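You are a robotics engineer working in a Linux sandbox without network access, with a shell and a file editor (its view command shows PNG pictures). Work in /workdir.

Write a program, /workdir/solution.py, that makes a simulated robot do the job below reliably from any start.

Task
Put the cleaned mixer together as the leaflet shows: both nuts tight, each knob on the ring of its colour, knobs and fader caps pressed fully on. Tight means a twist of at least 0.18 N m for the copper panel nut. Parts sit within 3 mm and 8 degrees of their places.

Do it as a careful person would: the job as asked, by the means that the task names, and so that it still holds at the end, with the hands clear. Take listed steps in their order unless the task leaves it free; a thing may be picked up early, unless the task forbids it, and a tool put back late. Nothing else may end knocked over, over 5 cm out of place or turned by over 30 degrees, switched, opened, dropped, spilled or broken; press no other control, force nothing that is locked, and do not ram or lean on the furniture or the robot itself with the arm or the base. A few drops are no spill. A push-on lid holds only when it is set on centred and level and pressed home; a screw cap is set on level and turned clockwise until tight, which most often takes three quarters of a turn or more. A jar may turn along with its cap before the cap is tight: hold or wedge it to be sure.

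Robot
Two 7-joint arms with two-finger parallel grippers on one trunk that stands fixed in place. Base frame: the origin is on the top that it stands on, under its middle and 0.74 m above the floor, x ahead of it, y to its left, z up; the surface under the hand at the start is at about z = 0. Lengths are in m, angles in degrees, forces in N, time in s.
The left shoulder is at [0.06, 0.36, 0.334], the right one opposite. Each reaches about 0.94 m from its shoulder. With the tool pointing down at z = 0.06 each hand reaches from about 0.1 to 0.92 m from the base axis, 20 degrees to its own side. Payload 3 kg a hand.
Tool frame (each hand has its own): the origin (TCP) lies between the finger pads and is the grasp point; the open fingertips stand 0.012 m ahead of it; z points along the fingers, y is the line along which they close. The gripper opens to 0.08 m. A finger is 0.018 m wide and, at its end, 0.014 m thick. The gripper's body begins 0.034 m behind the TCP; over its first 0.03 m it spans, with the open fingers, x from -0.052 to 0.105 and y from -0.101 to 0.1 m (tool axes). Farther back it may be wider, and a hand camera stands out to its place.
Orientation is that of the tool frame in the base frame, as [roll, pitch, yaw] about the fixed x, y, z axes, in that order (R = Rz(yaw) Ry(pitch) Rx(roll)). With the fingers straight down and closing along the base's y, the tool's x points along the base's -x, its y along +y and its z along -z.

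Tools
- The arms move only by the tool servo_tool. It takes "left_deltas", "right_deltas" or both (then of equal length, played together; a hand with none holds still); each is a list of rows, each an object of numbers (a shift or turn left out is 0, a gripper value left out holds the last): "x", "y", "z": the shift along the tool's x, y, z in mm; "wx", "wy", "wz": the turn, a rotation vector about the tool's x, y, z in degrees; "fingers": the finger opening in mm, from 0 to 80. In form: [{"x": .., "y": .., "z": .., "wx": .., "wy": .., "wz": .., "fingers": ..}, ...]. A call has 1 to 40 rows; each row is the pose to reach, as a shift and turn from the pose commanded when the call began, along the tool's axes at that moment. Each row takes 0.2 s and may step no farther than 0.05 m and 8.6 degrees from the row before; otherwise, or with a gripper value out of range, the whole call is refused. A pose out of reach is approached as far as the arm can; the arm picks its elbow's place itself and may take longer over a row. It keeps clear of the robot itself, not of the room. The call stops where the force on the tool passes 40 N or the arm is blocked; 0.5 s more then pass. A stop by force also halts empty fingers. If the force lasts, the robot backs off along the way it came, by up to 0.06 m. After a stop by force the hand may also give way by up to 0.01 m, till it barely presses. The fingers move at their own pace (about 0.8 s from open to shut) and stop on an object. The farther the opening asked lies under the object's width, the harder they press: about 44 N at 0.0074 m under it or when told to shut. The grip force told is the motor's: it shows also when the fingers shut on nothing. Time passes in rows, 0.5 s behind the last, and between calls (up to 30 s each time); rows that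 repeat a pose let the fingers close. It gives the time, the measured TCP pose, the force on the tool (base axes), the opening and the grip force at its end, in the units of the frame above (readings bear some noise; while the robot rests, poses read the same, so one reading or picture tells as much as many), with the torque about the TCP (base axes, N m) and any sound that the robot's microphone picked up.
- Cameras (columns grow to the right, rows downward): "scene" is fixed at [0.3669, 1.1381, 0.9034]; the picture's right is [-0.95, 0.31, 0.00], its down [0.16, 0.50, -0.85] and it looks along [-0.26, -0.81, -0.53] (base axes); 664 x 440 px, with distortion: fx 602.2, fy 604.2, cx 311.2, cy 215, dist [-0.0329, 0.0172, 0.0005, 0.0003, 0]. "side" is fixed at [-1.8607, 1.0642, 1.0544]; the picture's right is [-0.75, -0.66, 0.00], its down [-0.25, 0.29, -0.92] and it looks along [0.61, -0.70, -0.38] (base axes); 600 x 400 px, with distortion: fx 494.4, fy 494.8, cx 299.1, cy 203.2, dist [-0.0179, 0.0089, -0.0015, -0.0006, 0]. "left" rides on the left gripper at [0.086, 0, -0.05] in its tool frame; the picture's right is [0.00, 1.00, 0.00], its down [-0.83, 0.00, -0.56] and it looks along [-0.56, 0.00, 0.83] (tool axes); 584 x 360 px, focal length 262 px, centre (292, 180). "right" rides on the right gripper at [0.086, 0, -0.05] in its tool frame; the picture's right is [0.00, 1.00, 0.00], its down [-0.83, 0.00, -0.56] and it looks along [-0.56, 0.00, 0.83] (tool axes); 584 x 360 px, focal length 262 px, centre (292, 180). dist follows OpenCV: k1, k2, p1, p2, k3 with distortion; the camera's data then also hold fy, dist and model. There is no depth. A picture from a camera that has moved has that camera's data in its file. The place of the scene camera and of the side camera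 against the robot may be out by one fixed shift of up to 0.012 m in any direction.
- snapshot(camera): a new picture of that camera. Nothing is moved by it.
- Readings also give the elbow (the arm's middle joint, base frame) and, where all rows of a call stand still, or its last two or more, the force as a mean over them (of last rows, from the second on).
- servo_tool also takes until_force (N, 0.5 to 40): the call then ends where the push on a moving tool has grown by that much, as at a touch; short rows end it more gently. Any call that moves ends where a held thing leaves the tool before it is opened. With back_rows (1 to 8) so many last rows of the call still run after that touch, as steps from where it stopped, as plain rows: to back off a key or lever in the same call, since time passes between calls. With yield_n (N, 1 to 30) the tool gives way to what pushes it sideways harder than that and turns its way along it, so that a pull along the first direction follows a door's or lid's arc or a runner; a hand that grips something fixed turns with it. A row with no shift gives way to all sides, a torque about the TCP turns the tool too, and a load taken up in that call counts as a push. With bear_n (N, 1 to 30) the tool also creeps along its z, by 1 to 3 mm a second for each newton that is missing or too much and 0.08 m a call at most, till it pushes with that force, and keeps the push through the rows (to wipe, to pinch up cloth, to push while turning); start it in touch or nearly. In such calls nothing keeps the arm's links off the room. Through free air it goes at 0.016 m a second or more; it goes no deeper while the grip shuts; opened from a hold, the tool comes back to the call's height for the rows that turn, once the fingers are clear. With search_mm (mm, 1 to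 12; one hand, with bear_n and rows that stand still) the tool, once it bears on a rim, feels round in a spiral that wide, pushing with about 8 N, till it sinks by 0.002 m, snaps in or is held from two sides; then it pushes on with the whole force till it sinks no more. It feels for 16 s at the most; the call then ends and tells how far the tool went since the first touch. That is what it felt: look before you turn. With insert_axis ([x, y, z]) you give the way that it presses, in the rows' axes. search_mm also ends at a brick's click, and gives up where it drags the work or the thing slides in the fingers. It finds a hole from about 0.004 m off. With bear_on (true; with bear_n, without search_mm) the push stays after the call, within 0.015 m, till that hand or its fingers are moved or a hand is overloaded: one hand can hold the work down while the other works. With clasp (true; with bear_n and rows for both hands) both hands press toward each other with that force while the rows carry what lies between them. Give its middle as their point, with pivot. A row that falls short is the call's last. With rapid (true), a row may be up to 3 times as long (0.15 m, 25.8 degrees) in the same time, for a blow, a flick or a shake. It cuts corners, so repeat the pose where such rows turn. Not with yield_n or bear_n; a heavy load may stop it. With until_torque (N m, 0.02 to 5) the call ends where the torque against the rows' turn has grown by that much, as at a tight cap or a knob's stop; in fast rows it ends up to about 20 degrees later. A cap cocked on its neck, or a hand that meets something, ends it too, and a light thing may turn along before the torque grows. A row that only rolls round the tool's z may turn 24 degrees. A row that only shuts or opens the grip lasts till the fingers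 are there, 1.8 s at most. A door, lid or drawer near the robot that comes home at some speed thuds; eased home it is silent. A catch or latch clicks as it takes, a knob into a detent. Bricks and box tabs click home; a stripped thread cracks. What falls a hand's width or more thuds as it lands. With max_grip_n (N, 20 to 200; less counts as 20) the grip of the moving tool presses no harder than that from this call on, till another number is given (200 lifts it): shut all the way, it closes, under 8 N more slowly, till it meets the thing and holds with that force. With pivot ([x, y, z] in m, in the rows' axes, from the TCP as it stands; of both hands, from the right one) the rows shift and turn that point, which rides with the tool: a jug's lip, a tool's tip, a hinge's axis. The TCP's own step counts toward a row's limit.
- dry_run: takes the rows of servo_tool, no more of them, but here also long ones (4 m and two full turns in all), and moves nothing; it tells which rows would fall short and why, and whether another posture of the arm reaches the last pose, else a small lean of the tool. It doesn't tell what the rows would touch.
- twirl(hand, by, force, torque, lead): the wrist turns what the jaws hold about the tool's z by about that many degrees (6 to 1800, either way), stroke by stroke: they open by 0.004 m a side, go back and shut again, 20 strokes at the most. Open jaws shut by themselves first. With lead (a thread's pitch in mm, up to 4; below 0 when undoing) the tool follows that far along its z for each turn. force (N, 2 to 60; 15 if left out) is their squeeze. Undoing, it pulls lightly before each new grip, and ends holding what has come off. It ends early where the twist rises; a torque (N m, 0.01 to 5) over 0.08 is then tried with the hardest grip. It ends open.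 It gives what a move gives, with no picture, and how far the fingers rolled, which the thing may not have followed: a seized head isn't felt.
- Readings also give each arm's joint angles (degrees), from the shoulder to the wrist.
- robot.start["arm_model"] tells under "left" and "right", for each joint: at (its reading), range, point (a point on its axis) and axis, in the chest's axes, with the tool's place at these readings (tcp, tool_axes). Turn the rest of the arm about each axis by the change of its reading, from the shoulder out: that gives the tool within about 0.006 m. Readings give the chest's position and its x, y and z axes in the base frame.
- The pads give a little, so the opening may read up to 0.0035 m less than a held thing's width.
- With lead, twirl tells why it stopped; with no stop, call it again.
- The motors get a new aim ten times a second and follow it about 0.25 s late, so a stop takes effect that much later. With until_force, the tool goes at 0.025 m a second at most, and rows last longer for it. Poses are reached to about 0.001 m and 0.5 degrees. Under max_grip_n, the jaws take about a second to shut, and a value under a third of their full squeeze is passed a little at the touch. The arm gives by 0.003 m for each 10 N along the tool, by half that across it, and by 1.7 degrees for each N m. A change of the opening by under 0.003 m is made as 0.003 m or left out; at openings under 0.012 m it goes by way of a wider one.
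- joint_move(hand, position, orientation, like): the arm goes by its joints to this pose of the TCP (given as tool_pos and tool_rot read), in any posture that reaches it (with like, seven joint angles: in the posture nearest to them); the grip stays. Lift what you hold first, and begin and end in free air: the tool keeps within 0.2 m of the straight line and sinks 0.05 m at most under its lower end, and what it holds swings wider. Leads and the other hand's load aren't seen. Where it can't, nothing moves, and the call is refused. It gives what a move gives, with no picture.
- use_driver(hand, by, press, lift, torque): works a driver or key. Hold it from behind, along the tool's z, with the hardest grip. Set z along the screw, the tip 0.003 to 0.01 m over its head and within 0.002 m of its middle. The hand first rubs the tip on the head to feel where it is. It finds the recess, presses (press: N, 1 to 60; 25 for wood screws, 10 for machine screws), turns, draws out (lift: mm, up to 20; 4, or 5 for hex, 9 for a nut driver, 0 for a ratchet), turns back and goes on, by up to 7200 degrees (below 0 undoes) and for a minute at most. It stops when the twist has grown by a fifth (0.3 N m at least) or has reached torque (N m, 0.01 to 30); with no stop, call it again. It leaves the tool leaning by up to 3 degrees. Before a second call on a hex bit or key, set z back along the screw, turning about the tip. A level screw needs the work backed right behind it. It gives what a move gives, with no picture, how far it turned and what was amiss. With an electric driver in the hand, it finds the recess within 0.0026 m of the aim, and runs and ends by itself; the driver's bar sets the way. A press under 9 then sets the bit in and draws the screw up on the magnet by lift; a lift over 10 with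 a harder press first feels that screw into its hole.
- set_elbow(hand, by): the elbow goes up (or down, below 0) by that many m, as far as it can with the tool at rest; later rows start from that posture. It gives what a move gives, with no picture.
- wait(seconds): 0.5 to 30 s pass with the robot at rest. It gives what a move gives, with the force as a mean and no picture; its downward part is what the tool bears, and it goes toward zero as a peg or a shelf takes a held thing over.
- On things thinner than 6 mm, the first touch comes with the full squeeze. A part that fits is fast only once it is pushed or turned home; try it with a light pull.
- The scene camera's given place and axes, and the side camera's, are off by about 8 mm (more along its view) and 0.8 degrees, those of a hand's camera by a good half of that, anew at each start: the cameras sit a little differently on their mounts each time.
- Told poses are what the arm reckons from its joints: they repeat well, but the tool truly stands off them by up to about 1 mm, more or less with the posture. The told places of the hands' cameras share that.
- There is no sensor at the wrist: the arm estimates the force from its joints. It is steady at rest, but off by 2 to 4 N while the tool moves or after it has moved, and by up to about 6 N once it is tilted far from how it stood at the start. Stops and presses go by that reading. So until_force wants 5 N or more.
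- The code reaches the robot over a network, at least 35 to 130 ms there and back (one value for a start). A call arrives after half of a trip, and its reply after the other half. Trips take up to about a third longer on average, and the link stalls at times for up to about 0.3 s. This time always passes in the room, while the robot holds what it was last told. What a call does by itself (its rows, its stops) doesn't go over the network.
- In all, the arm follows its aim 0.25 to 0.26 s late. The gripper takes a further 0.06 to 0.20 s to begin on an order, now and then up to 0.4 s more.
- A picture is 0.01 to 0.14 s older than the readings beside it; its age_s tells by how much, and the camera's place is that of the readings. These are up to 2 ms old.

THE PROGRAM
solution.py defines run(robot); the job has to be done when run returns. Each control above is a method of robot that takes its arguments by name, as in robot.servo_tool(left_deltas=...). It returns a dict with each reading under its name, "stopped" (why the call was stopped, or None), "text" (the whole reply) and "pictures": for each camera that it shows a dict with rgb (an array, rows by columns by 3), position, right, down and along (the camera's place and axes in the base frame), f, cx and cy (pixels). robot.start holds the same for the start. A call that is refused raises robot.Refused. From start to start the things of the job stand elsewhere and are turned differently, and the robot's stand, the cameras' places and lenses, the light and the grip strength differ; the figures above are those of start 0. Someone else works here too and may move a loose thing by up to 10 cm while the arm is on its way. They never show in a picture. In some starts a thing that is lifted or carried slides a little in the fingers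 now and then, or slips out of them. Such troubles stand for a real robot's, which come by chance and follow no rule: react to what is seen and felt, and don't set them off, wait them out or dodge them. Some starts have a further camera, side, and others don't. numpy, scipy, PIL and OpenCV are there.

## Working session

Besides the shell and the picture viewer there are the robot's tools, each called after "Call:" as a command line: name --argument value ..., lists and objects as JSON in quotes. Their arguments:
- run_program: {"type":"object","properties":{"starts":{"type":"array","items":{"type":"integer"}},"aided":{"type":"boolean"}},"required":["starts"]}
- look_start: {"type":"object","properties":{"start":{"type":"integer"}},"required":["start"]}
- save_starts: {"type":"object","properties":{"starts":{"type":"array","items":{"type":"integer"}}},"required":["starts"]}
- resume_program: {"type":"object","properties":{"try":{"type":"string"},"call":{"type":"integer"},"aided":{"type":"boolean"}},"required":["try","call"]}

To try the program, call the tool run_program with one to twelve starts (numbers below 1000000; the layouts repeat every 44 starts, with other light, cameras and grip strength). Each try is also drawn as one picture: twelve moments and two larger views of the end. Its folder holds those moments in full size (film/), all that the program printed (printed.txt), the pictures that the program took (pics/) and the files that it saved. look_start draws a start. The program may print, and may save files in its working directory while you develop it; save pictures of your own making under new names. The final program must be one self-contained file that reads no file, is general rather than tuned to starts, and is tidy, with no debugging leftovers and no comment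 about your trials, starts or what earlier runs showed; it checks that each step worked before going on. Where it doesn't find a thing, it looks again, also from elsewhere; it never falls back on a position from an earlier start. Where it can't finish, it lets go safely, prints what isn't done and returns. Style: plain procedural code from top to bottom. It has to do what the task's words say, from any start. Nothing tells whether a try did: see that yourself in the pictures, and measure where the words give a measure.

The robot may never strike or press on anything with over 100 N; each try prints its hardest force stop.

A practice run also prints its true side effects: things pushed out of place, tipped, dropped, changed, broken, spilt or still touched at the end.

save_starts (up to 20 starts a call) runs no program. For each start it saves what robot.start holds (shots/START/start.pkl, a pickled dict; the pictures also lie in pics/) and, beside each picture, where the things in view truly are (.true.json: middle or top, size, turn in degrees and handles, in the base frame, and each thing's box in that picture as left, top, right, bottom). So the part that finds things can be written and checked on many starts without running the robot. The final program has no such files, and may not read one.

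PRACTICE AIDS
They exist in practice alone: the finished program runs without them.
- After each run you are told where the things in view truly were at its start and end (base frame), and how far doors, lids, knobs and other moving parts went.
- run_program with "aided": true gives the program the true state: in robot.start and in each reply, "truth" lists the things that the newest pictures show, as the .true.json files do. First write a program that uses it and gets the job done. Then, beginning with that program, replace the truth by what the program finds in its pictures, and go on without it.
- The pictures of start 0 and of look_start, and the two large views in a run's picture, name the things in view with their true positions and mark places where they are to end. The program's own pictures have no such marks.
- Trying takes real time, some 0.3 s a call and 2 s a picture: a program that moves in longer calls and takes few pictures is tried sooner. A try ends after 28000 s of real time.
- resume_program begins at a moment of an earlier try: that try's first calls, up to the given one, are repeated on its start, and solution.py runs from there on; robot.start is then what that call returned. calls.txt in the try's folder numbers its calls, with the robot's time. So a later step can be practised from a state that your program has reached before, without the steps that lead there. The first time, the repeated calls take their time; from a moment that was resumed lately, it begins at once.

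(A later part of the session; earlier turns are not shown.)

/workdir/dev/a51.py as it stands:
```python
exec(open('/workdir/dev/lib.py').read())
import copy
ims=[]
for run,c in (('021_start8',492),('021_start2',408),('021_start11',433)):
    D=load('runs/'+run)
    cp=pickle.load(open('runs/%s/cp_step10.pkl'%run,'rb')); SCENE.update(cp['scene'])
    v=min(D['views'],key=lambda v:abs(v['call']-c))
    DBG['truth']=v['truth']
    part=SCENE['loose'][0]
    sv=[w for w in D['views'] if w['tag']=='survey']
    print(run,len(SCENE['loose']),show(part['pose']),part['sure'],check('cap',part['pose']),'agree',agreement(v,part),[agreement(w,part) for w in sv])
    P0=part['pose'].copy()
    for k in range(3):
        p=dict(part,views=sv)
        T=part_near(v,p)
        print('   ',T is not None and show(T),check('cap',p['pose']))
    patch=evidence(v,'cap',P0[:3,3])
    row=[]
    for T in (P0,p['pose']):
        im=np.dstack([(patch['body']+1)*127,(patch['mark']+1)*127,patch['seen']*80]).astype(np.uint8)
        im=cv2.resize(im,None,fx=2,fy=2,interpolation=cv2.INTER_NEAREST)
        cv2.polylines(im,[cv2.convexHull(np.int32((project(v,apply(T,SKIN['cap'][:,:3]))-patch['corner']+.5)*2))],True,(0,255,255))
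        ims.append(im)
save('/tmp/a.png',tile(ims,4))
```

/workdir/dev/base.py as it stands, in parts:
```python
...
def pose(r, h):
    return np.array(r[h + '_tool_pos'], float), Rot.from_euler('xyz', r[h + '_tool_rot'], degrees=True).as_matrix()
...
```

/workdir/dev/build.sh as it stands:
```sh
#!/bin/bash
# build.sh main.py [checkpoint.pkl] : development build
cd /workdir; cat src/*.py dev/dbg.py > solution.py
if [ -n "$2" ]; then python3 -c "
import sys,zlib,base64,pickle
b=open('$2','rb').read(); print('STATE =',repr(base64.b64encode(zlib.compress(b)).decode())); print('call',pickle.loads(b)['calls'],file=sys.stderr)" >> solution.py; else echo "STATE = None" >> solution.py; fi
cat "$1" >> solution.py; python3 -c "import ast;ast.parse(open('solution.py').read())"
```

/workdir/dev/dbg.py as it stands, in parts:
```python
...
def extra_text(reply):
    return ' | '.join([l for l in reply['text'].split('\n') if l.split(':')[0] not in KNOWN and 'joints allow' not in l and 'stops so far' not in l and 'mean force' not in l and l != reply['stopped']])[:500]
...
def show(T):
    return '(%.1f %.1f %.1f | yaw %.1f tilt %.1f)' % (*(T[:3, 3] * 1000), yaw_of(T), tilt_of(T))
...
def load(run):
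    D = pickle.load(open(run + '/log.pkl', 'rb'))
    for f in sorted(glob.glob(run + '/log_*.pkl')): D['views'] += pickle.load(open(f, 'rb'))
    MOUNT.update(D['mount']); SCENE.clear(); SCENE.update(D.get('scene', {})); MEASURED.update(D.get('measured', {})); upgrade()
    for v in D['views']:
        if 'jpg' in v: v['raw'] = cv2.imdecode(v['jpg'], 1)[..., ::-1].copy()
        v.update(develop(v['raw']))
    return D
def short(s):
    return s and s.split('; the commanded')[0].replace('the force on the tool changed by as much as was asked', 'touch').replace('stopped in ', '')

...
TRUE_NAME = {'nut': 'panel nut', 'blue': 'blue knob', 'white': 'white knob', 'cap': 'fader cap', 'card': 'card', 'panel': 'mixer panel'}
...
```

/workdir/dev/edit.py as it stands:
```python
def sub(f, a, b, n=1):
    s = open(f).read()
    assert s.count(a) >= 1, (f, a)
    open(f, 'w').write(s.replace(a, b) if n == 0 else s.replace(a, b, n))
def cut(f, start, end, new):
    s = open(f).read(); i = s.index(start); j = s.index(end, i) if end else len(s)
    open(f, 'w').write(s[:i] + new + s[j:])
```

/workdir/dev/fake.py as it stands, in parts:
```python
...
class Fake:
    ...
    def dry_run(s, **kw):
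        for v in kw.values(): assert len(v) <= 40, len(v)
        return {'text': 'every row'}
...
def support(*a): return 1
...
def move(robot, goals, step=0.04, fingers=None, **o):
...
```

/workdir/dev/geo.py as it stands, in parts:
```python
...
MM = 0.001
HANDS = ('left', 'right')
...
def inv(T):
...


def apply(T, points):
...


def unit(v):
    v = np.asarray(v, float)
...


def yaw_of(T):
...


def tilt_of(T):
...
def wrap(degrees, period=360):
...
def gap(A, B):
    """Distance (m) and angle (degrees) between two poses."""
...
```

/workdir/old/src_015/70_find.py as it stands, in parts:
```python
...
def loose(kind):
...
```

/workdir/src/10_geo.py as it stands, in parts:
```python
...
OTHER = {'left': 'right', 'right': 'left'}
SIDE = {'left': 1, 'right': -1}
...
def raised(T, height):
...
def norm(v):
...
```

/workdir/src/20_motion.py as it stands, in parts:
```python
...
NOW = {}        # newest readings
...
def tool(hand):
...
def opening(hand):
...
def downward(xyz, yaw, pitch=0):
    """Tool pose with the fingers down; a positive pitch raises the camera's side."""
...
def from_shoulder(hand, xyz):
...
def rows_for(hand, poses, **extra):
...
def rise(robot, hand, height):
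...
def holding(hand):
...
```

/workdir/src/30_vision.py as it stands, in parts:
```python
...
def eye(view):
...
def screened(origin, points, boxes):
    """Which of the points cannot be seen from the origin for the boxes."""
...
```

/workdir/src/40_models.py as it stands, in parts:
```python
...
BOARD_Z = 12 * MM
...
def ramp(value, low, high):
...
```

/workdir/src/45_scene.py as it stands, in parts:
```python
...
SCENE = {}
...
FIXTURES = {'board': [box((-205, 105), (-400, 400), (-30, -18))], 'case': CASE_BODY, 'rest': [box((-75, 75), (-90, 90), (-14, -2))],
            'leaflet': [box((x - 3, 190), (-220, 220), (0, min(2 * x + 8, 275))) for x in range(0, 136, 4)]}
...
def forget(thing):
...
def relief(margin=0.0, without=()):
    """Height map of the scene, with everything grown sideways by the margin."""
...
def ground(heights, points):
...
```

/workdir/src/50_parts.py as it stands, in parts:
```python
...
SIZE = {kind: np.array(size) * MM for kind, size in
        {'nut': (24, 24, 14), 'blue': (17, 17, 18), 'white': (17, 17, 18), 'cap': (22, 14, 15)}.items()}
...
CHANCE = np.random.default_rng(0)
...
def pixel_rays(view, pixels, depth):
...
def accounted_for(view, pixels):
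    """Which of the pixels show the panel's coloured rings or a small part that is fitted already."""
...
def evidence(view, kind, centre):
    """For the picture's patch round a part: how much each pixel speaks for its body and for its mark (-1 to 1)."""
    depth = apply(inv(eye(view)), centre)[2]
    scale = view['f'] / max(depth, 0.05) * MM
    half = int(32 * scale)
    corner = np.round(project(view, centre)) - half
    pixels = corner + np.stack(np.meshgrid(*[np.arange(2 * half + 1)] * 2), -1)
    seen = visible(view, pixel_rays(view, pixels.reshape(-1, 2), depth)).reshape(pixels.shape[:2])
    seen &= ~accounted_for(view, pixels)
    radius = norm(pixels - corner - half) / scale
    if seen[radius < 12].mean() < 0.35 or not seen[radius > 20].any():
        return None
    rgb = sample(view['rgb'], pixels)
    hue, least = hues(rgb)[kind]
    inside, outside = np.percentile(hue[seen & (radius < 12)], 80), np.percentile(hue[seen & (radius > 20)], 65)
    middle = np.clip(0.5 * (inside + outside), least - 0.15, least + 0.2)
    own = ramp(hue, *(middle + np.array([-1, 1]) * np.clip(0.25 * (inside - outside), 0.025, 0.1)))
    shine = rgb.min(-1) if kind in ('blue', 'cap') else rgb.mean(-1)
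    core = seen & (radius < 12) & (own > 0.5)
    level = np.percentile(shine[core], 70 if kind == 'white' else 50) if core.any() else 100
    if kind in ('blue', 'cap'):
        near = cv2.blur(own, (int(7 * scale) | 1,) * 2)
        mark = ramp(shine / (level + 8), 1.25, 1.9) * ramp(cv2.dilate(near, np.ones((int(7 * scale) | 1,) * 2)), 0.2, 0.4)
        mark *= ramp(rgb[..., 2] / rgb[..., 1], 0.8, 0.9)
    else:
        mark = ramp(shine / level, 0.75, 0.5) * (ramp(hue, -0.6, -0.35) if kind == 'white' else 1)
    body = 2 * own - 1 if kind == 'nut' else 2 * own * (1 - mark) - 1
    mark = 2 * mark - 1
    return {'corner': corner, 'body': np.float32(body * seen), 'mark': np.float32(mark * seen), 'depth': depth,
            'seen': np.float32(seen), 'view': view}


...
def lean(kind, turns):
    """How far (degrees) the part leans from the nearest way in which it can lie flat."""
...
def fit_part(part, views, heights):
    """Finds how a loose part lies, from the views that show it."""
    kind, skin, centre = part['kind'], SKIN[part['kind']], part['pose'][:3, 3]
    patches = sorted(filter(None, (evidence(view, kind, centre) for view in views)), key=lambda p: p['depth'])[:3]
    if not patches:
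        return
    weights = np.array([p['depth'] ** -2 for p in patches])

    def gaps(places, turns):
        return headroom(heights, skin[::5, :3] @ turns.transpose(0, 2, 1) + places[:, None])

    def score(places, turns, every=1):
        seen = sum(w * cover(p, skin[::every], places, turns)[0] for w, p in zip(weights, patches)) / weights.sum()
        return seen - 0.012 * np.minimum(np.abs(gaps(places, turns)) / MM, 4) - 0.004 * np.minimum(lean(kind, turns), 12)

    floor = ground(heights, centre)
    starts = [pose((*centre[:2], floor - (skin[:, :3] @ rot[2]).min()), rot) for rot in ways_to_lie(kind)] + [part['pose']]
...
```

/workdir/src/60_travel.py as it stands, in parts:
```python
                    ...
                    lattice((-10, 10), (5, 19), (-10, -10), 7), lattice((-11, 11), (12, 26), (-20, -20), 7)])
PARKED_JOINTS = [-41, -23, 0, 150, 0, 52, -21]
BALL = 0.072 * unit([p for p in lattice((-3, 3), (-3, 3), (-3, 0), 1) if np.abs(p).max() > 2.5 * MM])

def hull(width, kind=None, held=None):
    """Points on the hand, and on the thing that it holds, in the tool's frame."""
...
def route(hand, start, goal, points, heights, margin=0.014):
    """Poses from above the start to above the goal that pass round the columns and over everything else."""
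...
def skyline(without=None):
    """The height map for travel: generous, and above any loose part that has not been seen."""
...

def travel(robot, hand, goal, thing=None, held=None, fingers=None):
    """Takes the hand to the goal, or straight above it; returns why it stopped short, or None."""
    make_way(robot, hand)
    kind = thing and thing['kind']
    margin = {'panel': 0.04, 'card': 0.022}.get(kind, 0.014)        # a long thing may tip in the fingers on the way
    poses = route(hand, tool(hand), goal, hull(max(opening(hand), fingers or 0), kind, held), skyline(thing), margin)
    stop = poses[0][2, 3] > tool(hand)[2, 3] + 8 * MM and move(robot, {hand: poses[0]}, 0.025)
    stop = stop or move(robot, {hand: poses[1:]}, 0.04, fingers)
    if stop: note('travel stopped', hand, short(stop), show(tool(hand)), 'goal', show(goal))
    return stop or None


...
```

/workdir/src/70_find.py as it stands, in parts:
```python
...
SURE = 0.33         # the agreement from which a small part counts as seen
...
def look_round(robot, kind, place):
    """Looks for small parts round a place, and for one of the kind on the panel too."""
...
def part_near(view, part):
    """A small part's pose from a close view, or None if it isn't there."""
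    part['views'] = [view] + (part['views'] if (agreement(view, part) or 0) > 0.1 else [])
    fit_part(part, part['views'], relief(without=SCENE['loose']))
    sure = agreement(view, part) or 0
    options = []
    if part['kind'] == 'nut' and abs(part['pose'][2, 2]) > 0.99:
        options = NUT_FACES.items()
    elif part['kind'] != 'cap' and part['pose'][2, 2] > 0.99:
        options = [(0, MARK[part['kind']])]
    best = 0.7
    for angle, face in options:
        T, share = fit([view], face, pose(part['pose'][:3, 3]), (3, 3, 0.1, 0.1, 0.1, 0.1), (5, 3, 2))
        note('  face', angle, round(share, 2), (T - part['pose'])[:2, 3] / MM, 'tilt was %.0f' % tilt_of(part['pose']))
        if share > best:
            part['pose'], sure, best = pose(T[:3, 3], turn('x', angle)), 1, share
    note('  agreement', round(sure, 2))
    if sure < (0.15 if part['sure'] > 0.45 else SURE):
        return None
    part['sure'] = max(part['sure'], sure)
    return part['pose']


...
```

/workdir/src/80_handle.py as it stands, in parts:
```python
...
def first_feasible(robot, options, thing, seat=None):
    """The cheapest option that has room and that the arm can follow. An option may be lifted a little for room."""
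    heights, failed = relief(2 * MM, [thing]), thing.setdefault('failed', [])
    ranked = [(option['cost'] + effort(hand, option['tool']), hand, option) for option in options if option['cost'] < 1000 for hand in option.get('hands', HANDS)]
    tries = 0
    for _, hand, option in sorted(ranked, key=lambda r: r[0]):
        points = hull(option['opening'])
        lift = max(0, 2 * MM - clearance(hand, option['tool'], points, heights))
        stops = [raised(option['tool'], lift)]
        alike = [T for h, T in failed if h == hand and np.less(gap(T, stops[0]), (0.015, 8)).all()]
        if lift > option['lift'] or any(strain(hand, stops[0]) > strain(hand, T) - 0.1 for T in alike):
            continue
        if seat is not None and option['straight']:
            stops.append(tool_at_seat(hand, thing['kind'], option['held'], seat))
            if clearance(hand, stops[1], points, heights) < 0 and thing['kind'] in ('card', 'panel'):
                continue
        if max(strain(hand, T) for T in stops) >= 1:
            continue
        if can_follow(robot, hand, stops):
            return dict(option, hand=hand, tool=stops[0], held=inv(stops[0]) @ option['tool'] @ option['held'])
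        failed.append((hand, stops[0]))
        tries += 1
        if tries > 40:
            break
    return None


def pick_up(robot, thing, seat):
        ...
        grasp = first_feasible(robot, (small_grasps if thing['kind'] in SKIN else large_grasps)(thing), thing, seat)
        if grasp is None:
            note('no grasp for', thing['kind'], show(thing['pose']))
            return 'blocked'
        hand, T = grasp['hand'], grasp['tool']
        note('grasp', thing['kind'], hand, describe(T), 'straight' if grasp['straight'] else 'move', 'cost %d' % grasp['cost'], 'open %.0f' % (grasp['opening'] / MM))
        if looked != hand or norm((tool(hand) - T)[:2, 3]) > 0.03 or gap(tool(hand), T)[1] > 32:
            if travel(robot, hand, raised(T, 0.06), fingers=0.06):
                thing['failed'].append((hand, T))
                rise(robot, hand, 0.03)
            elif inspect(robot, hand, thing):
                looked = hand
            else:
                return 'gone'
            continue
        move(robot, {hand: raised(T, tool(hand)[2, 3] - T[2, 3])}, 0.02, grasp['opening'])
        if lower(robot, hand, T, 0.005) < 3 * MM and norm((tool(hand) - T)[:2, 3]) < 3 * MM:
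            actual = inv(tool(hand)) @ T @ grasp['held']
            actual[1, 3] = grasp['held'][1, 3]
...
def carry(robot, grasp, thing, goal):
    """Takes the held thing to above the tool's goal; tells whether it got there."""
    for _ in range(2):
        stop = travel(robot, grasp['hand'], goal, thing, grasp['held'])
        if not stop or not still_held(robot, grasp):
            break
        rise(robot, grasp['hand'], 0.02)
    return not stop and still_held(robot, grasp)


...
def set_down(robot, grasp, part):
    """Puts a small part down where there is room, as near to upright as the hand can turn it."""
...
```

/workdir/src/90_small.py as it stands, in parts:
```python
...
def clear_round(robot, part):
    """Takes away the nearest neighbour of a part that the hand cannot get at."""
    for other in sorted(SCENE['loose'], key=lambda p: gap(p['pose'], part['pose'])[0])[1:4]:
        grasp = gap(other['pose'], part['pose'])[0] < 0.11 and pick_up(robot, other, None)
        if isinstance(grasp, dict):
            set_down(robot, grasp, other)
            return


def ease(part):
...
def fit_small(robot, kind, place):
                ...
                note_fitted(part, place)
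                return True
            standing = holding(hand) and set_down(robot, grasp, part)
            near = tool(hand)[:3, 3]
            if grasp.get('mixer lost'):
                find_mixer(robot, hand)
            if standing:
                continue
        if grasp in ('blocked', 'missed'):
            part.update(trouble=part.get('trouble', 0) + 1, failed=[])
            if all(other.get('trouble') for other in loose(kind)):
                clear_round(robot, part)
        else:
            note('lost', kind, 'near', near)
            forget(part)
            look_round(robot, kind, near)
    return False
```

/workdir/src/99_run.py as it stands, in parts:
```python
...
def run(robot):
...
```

View /tmp/a.png

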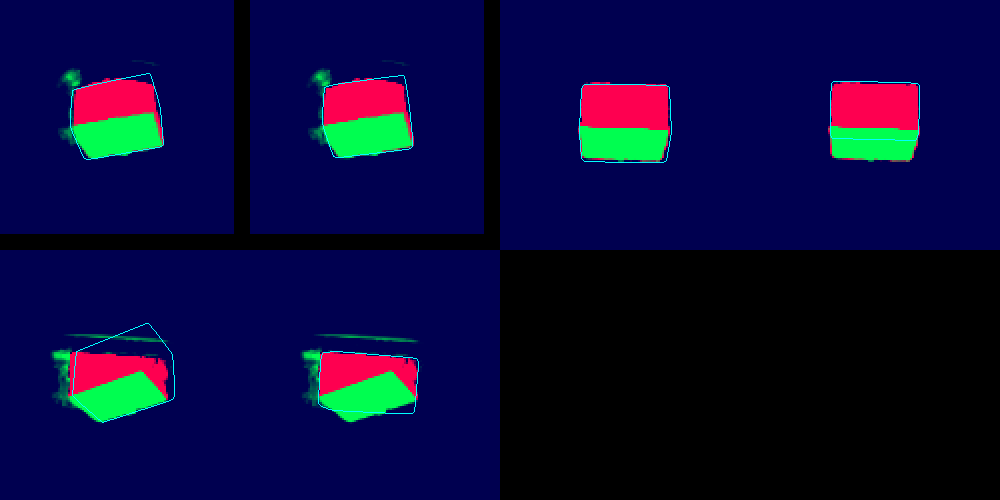

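```bash
cd /workdir; mkdir -p old/src_021 && cp src/*.py old/src_021/; cat > dev/bench.py <<'E'
import sys, glob as G
SRC=sys.argv[1]; KINDS=sys.argv[2].split(',')
for _f in sorted(G.glob('/workdir/%s/*.py'%SRC)) + ['/workdir/dev/dbg.py']:
    exec(compile(open(_f).read(), _f, 'exec'))
import glob
from multiprocessing import Pool
note=lambda *a:None
def job(run):
    cv2.setNumThreads(1)
    out=[]
    try:
        D=load(run); cp=pickle.load(open(run+'/cp_survey.pkl','rb'))
    except Exception as e: return out
    SCENE.update(cp['scene'])
    sv=[w for w in D['views'] if w['tag']=='survey'][:4]
    heights=relief(without=SCENE['loose'])
    def truths(v,kind): return [t for t in v['truth'] or [] if TRUE_NAME[kind] in t['name'] and t['centre'][2]<0.035]
    def test(tag,views,kind,t):
        c=np.array(t['centre'])
        p={'kind':kind,'pose':pose(c+CHANCE.normal(size=3)*[.002,.002,0])}
        if support(p,views) is None: return
        fit_part(p,views,heights)
        err=norm(p['pose'][:3,3]-c)*1000
        dy=abs(wrap(t['yaw']+90-yaw_of(p['pose']),180)) if kind=='cap' and t['tilt']<5 else 0
        out.append((tag,kind,run[-11:],views[0]['id'],round(err,1),round(t['tilt']),round(tilt_of(p['pose'])),round(dy),round(support(p,views) or 0,2)))
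    for kind in KINDS:
        seen=[]
        for v in sv:
            for t in truths(v,kind):
                if all(norm(np.array(t['centre'])-s)>.005 for s in seen):
                    seen.append(np.array(t['centre'])); test('far',sv,kind,t)
        for v in D['views']:
            if v['tag']==kind and v['opening']>0.05:
                for t in truths(v,kind):
                    if norm(np.array(t['centre'])-v['tool'][:3,3])<0.09: test('near',[v],kind,t)
    return out
if __name__=='__main__':
    runs=sorted(glob.glob('/workdir/runs/01[68]_*')+glob.glob('/workdir/runs/02[15-9]_*')+glob.glob('/workdir/runs/03*'))
    R=sum(Pool(8).map(job,runs,1),[])
    for tag in ('far','near'):
        for kind in KINDS:
            r=[x for x in R if x[:2]==(tag,kind)]
            bad=[x for x in r if x[4]>2.5 or abs(x[5]-x[6])>20 or x[7]>8 or x[8]<0.45]
            print(tag,kind,len(r),'median err %.2f sure %.2f bad %d'%(np.median([x[4] for x in r]),np.median([x[8] for x in r]),len(bad)))
            for x in bad[:8]: print('     ',*x[2:])
E
nproc; time python3 dev/bench.py old/src_021 cap,blue
python3 - <<'E'
exec(open('/workdir/dev/edit.py').read())
f='/workdir/src/50_parts.py'
sub(f,"""    seen &= ~accounted_for(view, pixels)
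""","""    seen &= ~accounted_for(view, pixels)
    if centre[2] < BOARD_Z + 3 * MM:        # on the table, the board's edge may hide some of it
        rays = apply(inv(SCENE['board']), np.vstack([eye(view)[:3, 3], pixel_rays(view, pixels.reshape(-1, 2), depth - 8 * MM)]))
        seen &= ~screened(rays[0], rays[1:], FIXTURES['board']).reshape(seen.shape)
""")
sub(f,"""        mark *= ramp(rgb[..., 2] / rgb[..., 1], 0.8, 0.9)
""","""        pale = rgb.min(-1) / (rgb.max(-1) + 6)
        mark *= ramp(rgb[..., 2] / rgb[..., 1], 0.8, 0.9) * ramp(pale - (np.median(pale[core]) if core.any() else 0), 0.06, 0.18)
""")
sub(f,"""        return seen - 0.012 * np.minimum(np.abs(gaps(places, turns)) / MM, 4) - 0.004 * np.minimum(lean(kind, turns), 12)
""","""        sunk = np.maximum(SIZE[kind].min() / 2 - 1.5 * MM - places[:, 2], 0) / MM
        return seen - 0.012 * np.minimum(np.abs(gaps(places, turns)) / MM, 4) - 0.004 * np.minimum(lean(kind, turns), 12) - 0.1 * sunk
""")
E
time python3 dev/bench.py src cap,blue
```

```text
2
far cap 51 median err 0.70 sure 0.78 bad 4
      /018_start2 34 0.6 90 180 0 0.87
      /018_start3 34 1.0 90 180 0 0.89
      021_start10 37 0.7 90 180 0 0.89
      /021_start2 34 0.7 90 180 0 0.87
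far blue 51 median err 0.40 sure 0.80 bad 0
near cap 75 median err 0.70 sure 0.93 bad 14
      018_start14 76 12.0 0 0 1 1.03
      018_start14 80 11.4 0 0 1 1.03
      018_start14 82 11.7 0 0 0 1.01
      018_start14 84 4.5 0 0 1 1.02
      018_start15 71 1.1 0 90 1 0.76
      /018_start3 64 3.0 90 122 0 0.84
      021_start11 64 8.8 0 58 65 0.2
      /021_start2 59 6.5 90 129 0 0.6
near blue 84 median err 0.85 sure 0.91 bad 20
      018_start14 48 2.8 0 0 0 0.87
      018_start14 56 2.0 180 90 0 0.7
      018_start14 57 8.9 88 90 0 0.97
      018_start14 58 8.7 88 90 0 0.97
      018_start14 59 8.9 88 90 0 0.96
      018_start14 60 8.8 88 90 0 0.97
      018_start14 61 8.7 88 90 0 0.98
      018_start14 62 13.1 88 0 0 0.59
far cap 51 median err 0.70 sure 0.78 bad 4
      /018_start2 34 0.6 90 180 0 0.87
      /018_start3 34 1.0 90 180 0 0.89
      021_start10 37 0.7 90 180 0 0.89
      /021_start2 34 0.7 90 180 0 0.87
far blue 51 median err 0.50 sure 0.81 bad 0
near cap 75 median err 0.80 sure 0.93 bad 14
      018_start14 76 12.0 0 0 1 1.03
      018_start14 80 11.4 0 0 1 1.04
      018_start14 82 11.7 0 0 0 1.01
      018_start14 84 4.5 0 0 1 1.02
      018_start15 71 1.1 0 90 1 0.76
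      /018_start3 66 0.6 90 180 0 0.84
      021_start11 64 12.6 0 90 25 -0.07
      /021_start2 59 1.8 90 0 0 0.32
near blue 84 median err 0.80 sure 0.91 bad 20
      018_start14 48 2.8 0 0 0 0.87
      018_start14 55 1.7 180 90 0 0.78
      018_start14 56 2.1 180 90 0 0.79
      018_start14 57 8.8 88 90 0 0.97
      018_start14 58 8.7 88 90 0 0.98
      018_start14 59 8.9 88 90 0 0.96
      018_start14 60 8.8 88 90 0 0.97
      018_start14 61 8.7 88 90 0 0.98
real	1m53.912s
user	3m31.257s
sys	0m5.133s

real	1m55.490s
user	3m36.422s
sys	0m2.888s
```

```bash
cd /workdir; python3 dev/a51.py; dev/notes.sh 018_start14 1 2000 150 | grep "inspect cap" | head -5
```

```text
021_start8 1 (193.1 -260.5 7.5 | yaw 116.9 tilt 0.0) 0.8346262849101066 TRUE-est [-0.1 -0.5  0.5] tilt 0/0 dyaw 0 agree 0.21330512621077286 [None, None, np.float64(0.8255425794751294), np.float64(0.8211654704140108)]
  agreement 0.23
    (193.3 -260.8 7.5 | yaw -66.9 tilt 0.0) TRUE-est [-0.3 -0.2  0.5] tilt 0/0 dyaw 4
  agreement 0.23
    (193.3 -260.8 7.5 | yaw 113.0 tilt 0.0) TRUE-est [-0.3 -0.2  0.5] tilt 0/0 dyaw 4
  agreement 0.22
    (193.3 -260.8 7.5 | yaw 113.3 tilt 0.0) TRUE-est [-0.3 -0.2  0.5] tilt 0/0 dyaw 4
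021_start2 1 (182.5 -330.0 7.5 | yaw 90.0 tilt 180.0) 0.8698941833933885 TRUE-est [-0.5  0.  -0.5] tilt 90/179 dyaw -77 agree 0.2101332343040645 [None, None, np.float64(0.7982486423626396), np.float64(0.9164101150977203)]
  agreement 0.24
    (182.2 -329.8 7.0 | yaw -90.9 tilt 90.0) TRUE-est [-0.2 -0.2 -0. ] tilt 90/90 dyaw -76
  agreement 0.24
    (182.3 -329.6 7.0 | yaw -92.3 tilt 90.0) TRUE-est [-0.3 -0.4 -0. ] tilt 90/90 dyaw -75
  agreement 0.24
    (182.3 -329.6 7.0 | yaw -92.5 tilt 90.0) TRUE-est [-0.3 -0.4  0. ] tilt 90/90 dyaw -75
021_start11 1 (196.6 -265.8 7.5 | yaw -54.8 tilt 0.0) 0.778623327089073 TRUE-est [0.4 0.8 0.5] tilt 0/0 dyaw -0 agree 0.11715206252920513 [None, None, np.float64(0.787917477836218), np.float64(0.7668386381012606)]
  agreement 0.14
    False TRUE-est [0.  0.3 0.5] tilt 0/0 dyaw 3
  agreement 0.15
    False TRUE-est [-0.   0.3  0.5] tilt 0/0 dyaw 3
  agreement 0.15
    False TRUE-est [0.1 0.2 0.5] tilt 0/0 dyaw 5
[ 710.7 #349] inspect cap (179.9 -207.4 7.5 | yaw 48.7 tilt 0.0) TRUE-est [ 0.1 -0.6 0.5] tilt 0/0 dyaw -1
[1042.2 #544] inspect cap (315.8 -202.2 10.5 | yaw 60.5 tilt 0.0) TRUE-est [4.2 6.2 9.5] tilt 0/0 dyaw -1
[1065.8 #555] inspect cap (323.8 -190.1 10.5 | yaw 61.2 tilt 0.0) TRUE-est [-3.8 -5.9 9.5] tilt 0/0 dyaw -1
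[1076.3 #563] inspect cap (320.2 -195.6 18.0 | yaw 61.2 tilt 0.0) TRUE-est [-0.2 -0.4 2. ] tilt 0/0 dyaw -1
[1092.8 #570] inspect cap (319.7 -196.4 19.5 | yaw 60.8 tilt 0.0) TRUE-est [0.3 0.4 0.5] tilt 0/0 dyaw -1
```

View /tmp/a.png

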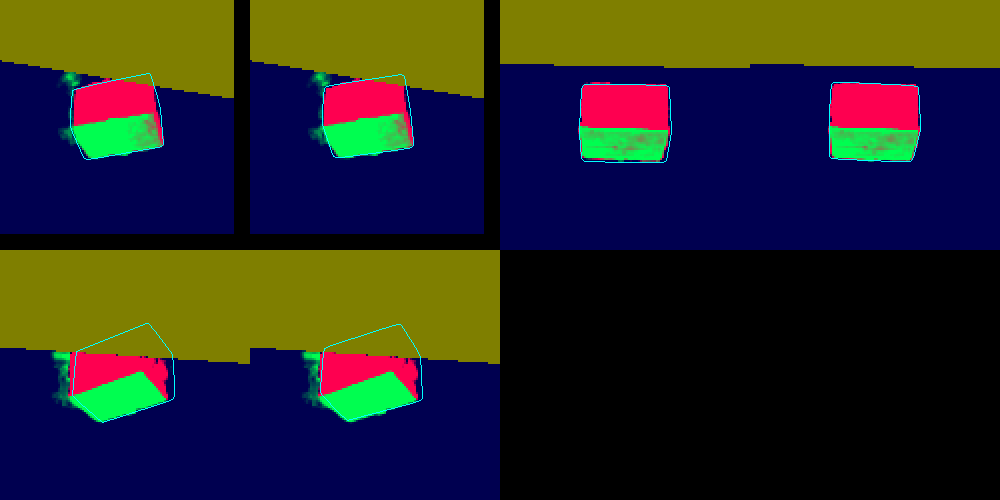

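```bash
cd /workdir; python3 - <<'E'
exec(open('/workdir/dev/edit.py').read())
f='/workdir/src/50_parts.py'
cut(f,"        mark = ramp(shine / (level + 8), 1.25, 1.9)","    else:\n        mark = ramp(shine / level, 0.75","""        if kind == 'cap':       # its stripe is narrow, unlike a face that catches the light
            level = np.maximum(level, cv2.morphologyEx(shine, cv2.MORPH_OPEN, np.ones((int(4.5 * scale) + 1 | 1,) * 2)))
        mark = ramp(shine / (level + 8), 1.25, 1.9) * ramp(cv2.dilate(near, np.ones((int(7 * scale) | 1,) * 2)), 0.2, 0.4)
        mark *= ramp(rgb[..., 2] / rgb[..., 1], 0.8, 0.9)
""")
sub(f,"sunk = np.maximum(SIZE[kind].min() / 2 - 1.5 * MM - places[:, 2], 0) / MM","sunk = np.maximum(ground(bed, places) + SIZE[kind].min() / 2 - 1.5 * MM - places[:, 2], 0) / MM")
sub(f,"""    weights = np.array([p['depth'] ** -2 for p in patches])
""","""    weights = np.array([p['depth'] ** -2 for p in patches])
    bed = np.minimum(cv2.erode(heights, np.ones((17, 17))), BOARD_Z)
""")
E
python3 dev/a51.py;  time python3 dev/bench.py src cap,blue
```

```text
021_start8 1 (193.1 -260.5 7.5 | yaw 116.9 tilt 0.0) 0.8346262849101066 TRUE-est [-0.1 -0.5  0.5] tilt 0/0 dyaw 0 agree 0.8040592985016414 [None, None, np.float64(0.793706265082832), np.float64(0.7939777993907119)]
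  agreement 0.85
    (193.2 -260.8 7.5 | yaw -66.7 tilt 0.0) TRUE-est [-0.2 -0.2  0.5] tilt 0/0 dyaw 4
  agreement 0.85
    (193.2 -260.9 7.5 | yaw 113.6 tilt 0.0) TRUE-est [-0.2 -0.1  0.5] tilt 0/0 dyaw 3
  agreement 0.85
    (193.2 -260.8 7.5 | yaw 113.4 tilt 0.0) TRUE-est [-0.2 -0.2  0.5] tilt 0/0 dyaw 4
021_start2 1 (182.5 -330.0 7.5 | yaw 90.0 tilt 180.0) 0.8698941833933885 TRUE-est [-0.5  0.  -0.5] tilt 90/179 dyaw -77 agree 0.8754683357471358 [None, None, np.float64(0.7982486423626396), np.float64(0.9164101150977203)]
  agreement 0.93
    (182.4 -329.6 7.0 | yaw -92.0 tilt 90.0) TRUE-est [-0.4 -0.4  0. ] tilt 90/90 dyaw -75
  agreement 0.93
    (182.4 -329.6 7.0 | yaw -92.2 tilt 90.0) TRUE-est [-0.4 -0.4  0. ] tilt 90/90 dyaw -75
  agreement 0.93
    (182.4 -329.6 7.0 | yaw -91.8 tilt 90.0) TRUE-est [-0.4 -0.4  0. ] tilt 90/90 dyaw -75
021_start11 1 (196.6 -265.8 7.5 | yaw -54.8 tilt 0.0) 0.778623327089073 TRUE-est [0.4 0.8 0.5] tilt 0/0 dyaw -0 agree 0.5643952042429347 [None, None, np.float64(0.7654446479154392), np.float64(0.7313899394630132)]
  agreement 0.71
    (196.4 -264.7 7.5 | yaw 124.8 tilt 0.0) TRUE-est [ 0.6 -0.3  0.5] tilt 0/0 dyaw 0
  agreement 0.71
    (196.4 -264.7 7.5 | yaw -55.3 tilt 0.0) TRUE-est [ 0.6 -0.3  0.5] tilt 0/0 dyaw 0
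  agreement 0.71
    (196.4 -264.7 7.5 | yaw 124.6 tilt 0.0) TRUE-est [ 0.6 -0.3  0.5] tilt 0/0 dyaw 0
far cap 51 median err 0.70 sure 0.77 bad 4
      /018_start2 34 0.6 90 180 0 0.87
      /018_start3 34 1.0 90 180 0 0.89
      021_start10 37 0.7 90 180 0 0.89
      /021_start2 34 0.7 90 180 0 0.87
far blue 51 median err 0.40 sure 0.80 bad 0
near cap 75 median err 0.70 sure 0.92 bad 7
      018_start14 76 12.1 0 0 1 1.02
      018_start14 80 11.3 0 0 1 1.03
      018_start14 82 11.7 0 0 0 0.98
      018_start14 84 4.3 0 0 1 1.02
      018_start15 71 1.1 0 90 0 0.76
      /018_start3 64 2.3 90 180 0 0.93
      /018_start3 66 0.6 90 180 0 0.81
near blue 84 median err 0.90 sure 0.91 bad 22
      018_start14 48 2.8 0 0 0 0.87
      018_start14 55 1.7 180 90 0 0.78
      018_start14 56 1.9 180 90 0 0.69
      018_start14 57 8.8 88 90 0 0.97
      018_start14 58 8.7 88 90 0 0.97
      018_start14 59 8.9 88 90 0 0.96
      018_start14 60 8.8 88 90 0 0.97
      018_start14 61 8.7 88 90 0 0.98
real	1m50.173s
user	3m26.336s
sys	0m4.366s
```

View /tmp/a.png

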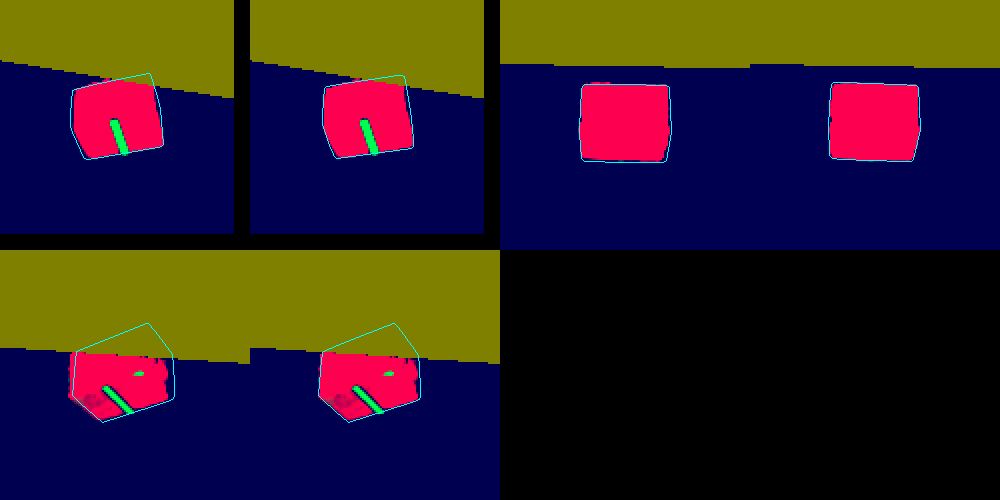

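```bash
cd /workdir; python3 - <<'E'
exec(open('/workdir/dev/edit.py').read())
f='/workdir/src/60_travel.py'
sub(f,"PARKED_JOINTS = [-41, -23, 0, 150, 0, 52, -21]\n","""RELAXED = [-41, -23, 0, 150, 0, 52, -21]        # joint angles of a parked arm
TUCKED = [20, -38, -58, 148, -36, 62, 8]        # the same, with its shoulder turned out of the other arm's way
""")
cut(f,"def travel(robot",None,'''def back_away(robot, hand):
    """Frees a hand that has stopped short: upwards, and outwards from a column that is near."""
    out = min((from_shoulder(h, tool(hand)[:3, 3]) for h in HANDS), key=norm)
    rise(robot, hand, 0.03)
    if norm(out) < 0.28:
        move(robot, {hand: pose((*(0.06 * unit(out)), 0.01)) @ tool(hand)}, 0.005, until_force=10)


def park_pose(hand):
    return downward((0.36, 0.62 * SIDE[hand], 0.28), 20 * SIDE[hand])


def is_parked(hand):
    return gap(tool(hand), park_pose(hand))[0] < 0.08


def off_posture(hand, joints):
    return np.abs(np.subtract(NOW[hand + '_joint angles'], joints)).max() > 40


def unwind(robot, hand, joints):
    """Takes the arm by its joints to its parking place, in that posture."""
    goal = park_pose(hand)
    angles = Rotation.from_matrix(goal[:3, :3]).as_euler('xyz', degrees=True)
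    try:
        NOW.update(robot.joint_move(hand=hand, position=goal[:3, 3].tolist(), orientation=angles.tolist(), like=joints))
    except robot.Refused:
        pass


def park(robot, hand):
    """Takes the hand out of the way; tells whether it got there."""
    for attempt in range(4):
        if is_parked(hand):
            break
        poses = route(hand, tool(hand), park_pose(hand), hull(opening(hand)), skyline())
        if move(robot, {hand: raised(poses[0], 0.02)}, 0.025) or move(robot, {hand: poses[1:]}, 0.045):
            note('parking stopped', hand, show(tool(hand)))
            back_away(robot, hand)
            if attempt and not rise(robot, hand, max(0, 0.2 - tool(hand)[2, 3])):
                unwind(robot, hand, RELAXED)
        elif off_posture(hand, RELAXED):
            unwind(robot, hand, RELAXED)
    return is_parked(hand)


def make_way(robot, hand, goals):
    """Gets the other arm out of this hand's way to the goals; tells whether it is."""
    other = OTHER[hand]
    if not park(robot, other):
        return False
    if min(norm(from_shoulder(other, T[:3, 3])) for T in goals) < 0.25 and off_posture(other, TUCKED):
        unwind(robot, other, TUCKED)
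    if is_parked(hand) and off_posture(hand, RELAXED):
        unwind(robot, hand, RELAXED)
    return True


def travel(robot, hand, goal, thing=None, held=None, fingers=None):
    """Takes the hand to the goal, or straight above it; returns why it stopped short, or None."""
    if not make_way(robot, hand, [goal]):
        return 'the other arm is in the way'
    kind = thing and thing['kind']
    margin = {'panel': 0.04, 'card': 0.022}.get(kind, 0.014)        # a long thing may tip in the fingers on the way
    poses = route(hand, tool(hand), goal, hull(max(opening(hand), fingers or 0), kind, held), skyline(thing), margin)
    stop = poses[0][2, 3] > tool(hand)[2, 3] + 8 * MM and move(robot, {hand: poses[0]}, 0.025)
    stop = stop or move(robot, {hand: poses[1:]}, 0.04, fingers)
    if stop: note('travel stopped', hand, short(stop), show(tool(hand)), 'goal', show(goal))
    if stop and (not thing or holding(hand)):
        back_away(robot, hand)
    return stop or None


def can_follow(robot, hand, stops):
    """Whether the arm can go from stop to stop, coming down to each from above and rising from it again."""
    if not make_way(robot, hand, stops):
        return False
    poses, start, heights = [], tool(hand), skyline()
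    for stop in stops:
        way = route(hand, start, raised(stop, 0.06), hull(0.04), heights)
        poses += way[:-1:int(np.ceil(len(way) / (40 // len(stops) - 4)))] + [way[-1]]
        poses += [raised(stop, height) for height in (0.03, 0, 0.075)]
        start = poses[-1]
    try:
        reply = robot.dry_run(**{hand + '_deltas': rows_for(hand, poses)})
    except robot.Refused:
        return False
    if 'every row' not in reply['text']: note('  dry run fails', hand, [show(T) for T in stops], extra_text(reply)[:150])
    return 'every row' in reply['text']
''')
f='/workdir/src/80_handle.py'
sub(f,"""                thing['failed'].append((hand, T))
                rise(robot, hand, 0.03)
""","""                thing['failed'].append((hand, T))
""")
sub(f,"""            break
        rise(robot, grasp['hand'], 0.02)
""","""            break
""")
E
grep -n "PARKED_JOINTS\|make_way" src/*.py; python3 - <<'E'
import pickle
for r in ('018_start14',):
    cp=pickle.load(open('/workdir/runs/%s/cp_survey.pkl'%r,'rb'))
    print(cp['scene']['board'][:3,3],cp['scene']['case'][:3,3])
E
```

```text
src/60_travel.py:122:def make_way(robot, hand, goals):
src/60_travel.py:136:    if not make_way(robot, hand, [goal]):
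src/60_travel.py:151:    if not make_way(robot, hand, stops):
[ 0.42291876 -0.01424788  0.020437  ] [4.14892052e-01 2.34878203e-05 3.00000000e-02]
```

```bash
cd /workdir; python3 - <<'E'
exec(open('/workdir/dev/edit.py').read())
f='/workdir/src/60_travel.py'
sub(f,"joints)).max() > 40","joints)).max() > 30")
sub(f,"""    if stop and (not thing or holding(hand)):
""","""    if stop:
""")
f='/workdir/src/80_handle.py'
sub(f,"if tries > 40:","if tries > 80:")
f='/workdir/src/90_small.py'
cut(f,"        if grasp in ('blocked', 'missed'):","    return False\n\n\n# ---" if False else None,'''        if grasp in ('blocked', 'missed'):
            part.update(trouble=part.get('trouble', 0) + 1, failed=[])
            if any(not other.get('trouble') for other in loose(kind)) or (part['trouble'] == 1 and clear_round(robot, part)):
                continue
        note('lost', kind, 'near', near)
        forget(part)
        look_round(robot, kind, near)
        for other in loose(kind):
            other['seen again'] = other.get('seen again') or gap(other['pose'], part['pose'])[0] < 3 * MM
    return False
''')
sub(f,'''    """Takes away the nearest neighbour of a part that the hand cannot get at."""''','''    """Takes away the nearest neighbour of a part that the hand cannot get at; tells whether there was one."""''')
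sub(f,'''            set_down(robot, grasp, other)
            return
''','''            set_down(robot, grasp, other)
            return True
    return False
''')
f='/workdir/src/70_find.py'
sub(f,'''    """A small part's pose from a close view, or None if it isn't there."""
''','''    """A small part's pose from a close view, or None if it isn't there. If it was missed like this before
    and then seen again from further off, that pose holds."""
    before = part['pose']
''')
sub(f,'''    if sure < (0.15 if part['sure'] > 0.45 else SURE):
        return None
''','''    if sure < (0.15 if part['sure'] > 0.45 else SURE):
        return before if part.pop('seen again', False) else None
''')
E
sed -n '/^def fit_small(/,$p' src/90_small.py; dev/build.sh dev/empty.py runs/021_start7/cp_step4.pkl
```

```text
def fit_small(robot, kind, place):
    """Fits a loose part of the kind. One that lies or hangs awkwardly is first stood up on the board."""
    near = SCENE['case'][:3, 3] - (0.17, 0, 0)
    for _ in range(14):
        if not loose(kind) and not find_part(robot, kind, near):
            return False
        part = min(loose(kind), key=ease)
        TAG[0] = kind
        grasp = pick_up(robot, part, seat_on(SCENE['case'], kind, place))
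        near = part['pose'][:3, 3]
        if isinstance(grasp, dict):
            hand = grasp['hand']
            if grasp['straight'] and (screw_on if kind == 'nut' else press_home)(robot, grasp, part, place):
                note_fitted(part, place)
                return True
            standing = holding(hand) and set_down(robot, grasp, part)
            near = tool(hand)[:3, 3]
            if grasp.get('mixer lost'):
                find_mixer(robot, hand)
            if standing:
                continue
        if grasp in ('blocked', 'missed'):
            part.update(trouble=part.get('trouble', 0) + 1, failed=[])
            if any(not other.get('trouble') for other in loose(kind)) or (part['trouble'] == 1 and clear_round(robot, part)):
                continue
        note('lost', kind, 'near', near)
        forget(part)
        look_round(robot, kind, near)
        for other in loose(kind):
            other['seen again'] = other.get('seen again') or gap(other['pose'], part['pose'])[0] < 3 * MM
    return Falsecall 280
```

```bash
cd /workdir; python3 - <<'E'
exec(open('/workdir/dev/edit.py').read())
f='/workdir/src/70_find.py'
sub(f,"""        return before if part.pop('seen again', False) else None
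""","""        part['pose'] = before
        return before if part.pop('seen again', False) else None
""")
E
dev/build.sh dev/empty.py runs/021_start7/cp_step4.pkl
```

```text
call 280
```

Call:
resume_program --try "021_start7" --call 280 --aided true

```text
start 7: the program ran to its end; ended at 958 s after 176 calls; force stops 2, the hardest at 47 N; side effects: none; picture: runs/025_start7/film.png
truly, at the start (base frame, m): channel card middle [0.42, -0.27, 0.031], turned -90.0 degrees; channel card middle [0.501, -0.468, 0.031], turned -160.0 degrees; channel card middle [0.364, -0.493, 0.031], turned 52.0 degrees; mixer panel middle [0.41, 0.16, 0.04], turned -90.0 degrees; copper panel nut middle [0.193, 0.042, 0.007], turned 107.0 degrees; copper panel nut middle [0.195, 0.147, 0.007], turned -79.0 degrees; blue knob middle [0.24, -0.363, 0.021], turned -158.0 degrees; white knob middle [0.166, -0.083, 0.009], turned -40.0 degrees; fader cap middle [0.271, -0.45, 0.02], turned -180.0 degrees; blue knob middle [0.234, -0.212, 0.021], turned 150.0 degrees; white knob middle [0.191, -0.106, 0.009], turned 17.0 degrees; fader cap middle [0.221, -0.461, 0.02], turned -77.0 degrees; blue knob middle [0.266, 0.081, 0.021], turned 120.0 degrees; white knob middle [0.173, -0.212, 0.009], turned 130.0 degrees; fader cap middle [0.265, -0.124, 0.02], turned -16.0 degrees; mixer leaflet middle [0.641, -0.1, 0.133], turned -90.0 degrees
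truly, at the end (base frame, m): channel card middle [0.416, -0.044, 0.049], turned -90.0 degrees; channel card middle [0.416, -0.1, 0.049], turned -90.0 degrees; channel card middle [0.415, -0.155, 0.049], turned -90.0 degrees; mixer panel middle [0.416, -0.098, 0.068], turned -90.0 degrees; copper panel nut middle [0.481, -0.191, 0.062], turned 133.0 degrees; copper panel nut middle [0.482, -0.009, 0.062], turned -45.0 degrees; blue knob middle [0.454, -0.044, 0.065], turned -17.0 degrees; white knob middle [0.418, -0.155, 0.065], turned -13.0 degrees; fader cap middle [0.376, -0.099, 0.064], turned -91.0 degrees; blue knob middle [0.454, -0.1, 0.065], turned -118.0 degrees; white knob middle [0.419, -0.1, 0.065], turned 31.0 degrees; fader cap middle [0.376, -0.044, 0.064], turned -90.0 degrees; blue knob middle [0.453, -0.155, 0.065], turned 89.0 degrees; white knob middle [0.419, -0.044, 0.065], turned -149.0 degrees; fader cap middle [0.375, -0.154, 0.064], turned -91.0 degrees; work shorts middle [0.228, -0.92, 0.003], its own corners (two of the hem, then the upper outer ends) [[-0.01, -0.603, 0.006], [-0.009, -1.237, 0.006], [0.47, -1.118, 0.007], [0.469, -0.725, 0.011]], the middle of its top edge [0.47, -0.92, 0.002], 100% lying open
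The mixer is put together.
```

```bash
cd /workdir; dev/notes.sh 025_start7 280 1000 230 | grep "grasp\|joint_move\|set down\|CHECK\|dry\|lost\|travel\|limit\|leant\|parking\|blocked" | cut -c1-230 | head -50
```

```text
[ 630.5 #280] CHECKPOINT cards
[ 630.5 #280] CHECKPOINT survey
[ 630.5 #280] CHECKPOINT step4
[ 633.8 #281] joint_move {hand: right, position: [0.36, -0.62, 0.28]} None pos [ 359.8 -619.6 279.8] F [-0.2, -0.1, 0.9] M [0.0, -0.06, 0.06] w 0.0246 q [16.9, -39.5, -55.5, 148.3, -36.5, 62.0, 7.7]
[ 633.8 #282] grasp blue left (241 -363 28.5 yaw -150 pitch 0) straight cost 8 open 28
[ 640.1 #286] grasp blue left (240 -363 28.5 yaw -150 pitch 0) straight cost 8 open 28
[ 685.8 #310] CHECKPOINT step5
[ 685.8 #311] grasp white left (166 -84 16.5 yaw -30 pitch 0) straight cost 8 open 28
[ 691.5 #315] grasp white left (165 -83 16.5 yaw -30 pitch 0) straight cost 8 open 28
[ 718.2 #328] CHECKPOINT step6
[ 718.2 #329] grasp white left (191 -106 16.5 yaw -15 pitch 0) straight cost 8 open 28
[ 722.5 #332] grasp white left (191 -106 16.5 yaw -15 pitch 0) straight cost 8 open 28
[ 747.8 #345] CHECKPOINT step7
[ 747.8 #346] grasp white left (173 -212 16.5 yaw -90 pitch 0) straight cost 8 open 28
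[ 753.2 #349] grasp white left (172 -212 16.5 yaw -90 pitch 0) straight cost 8 open 28
[ 782.2 #363] CHECKPOINT step8
[ 782.2 #364] grasp cap left (265 -124 27.0 yaw -15 pitch 0) straight cost 10 open 33
[ 785.7 #367] grasp cap left (264 -124 27.0 yaw -14 pitch 0) straight cost 11 open 33
[ 811.3 #379] CHECKPOINT step9
[ 822.9 #383] joint_move {hand: right, position: [0.36, -0.62, 0.28]} None pos [ 360.2 -619.7 280.3] F [0.1, -0.2, 0.7] M [0.08, -0.1, 0.02] w 0.0246 q [-40.1, -22.7, -0.7, 150.6, -0.6, 51.9, -20.5]
[ 822.9 #384] grasp cap right (276 -450 29.0 yaw -1 pitch 34) move cost 117 open 33
[ 826.0 #387] grasp cap right (276 -450 29.0 yaw -1 pitch 34) move cost 117 open 33
[ 835.2 #392] set down cap (404 -459 29.8 yaw 0 pitch 34) cost 11
[ 844.7 #397] grasp cap right (401 -459 27.0 yaw 0 pitch 0) straight cost 11 open 33
[ 848.2 #400] grasp cap right (401 -460 27.0 yaw 1 pitch 0) straight cost 10 open 33
[ 868.1 #410] [right] 22 {until_force: 7} row 12 : the force on the tool passed its limit at 40 N (the readings are from after the stop) pos [375.4 -97.3 79.2] F [0.0, -0.2, 1.1] M [-0.02, -0.04, 0.05] w 0.0213 38.0
[ 869.5 #411] [right] 13 {until_force: 7} row 4 : the force on the tool passed its limit at 47 N (the readings are from after the stop) pos [375.3 -97.2 78.9] F [-0.1, -0.6, 0.6] M [0.15, -0.08, 0.12] w 0.0216 38.1
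[ 879.1 #416] CHECKPOINT step10
[ 879.1 #417] grasp cap right (227 -459 28.8 yaw 13 pitch 45) move cost 122 open 25
[ 885.4 #420] grasp cap right (226 -460 28.8 yaw 12 pitch 45) move cost 122 open 25
[ 894.4 #425] set down cap (405 -457 29.3 yaw 30 pitch 45) cost 14
[ 904.5 #430] grasp cap right (401 -459 27.2 yaw 30 pitch 0) straight cost 7 open 25
[ 908.2 #433] grasp cap right (402 -459 27.0 yaw 30 pitch 0) straight cost 6 open 25
[ 934.9 #446] CHECKPOINT final
```

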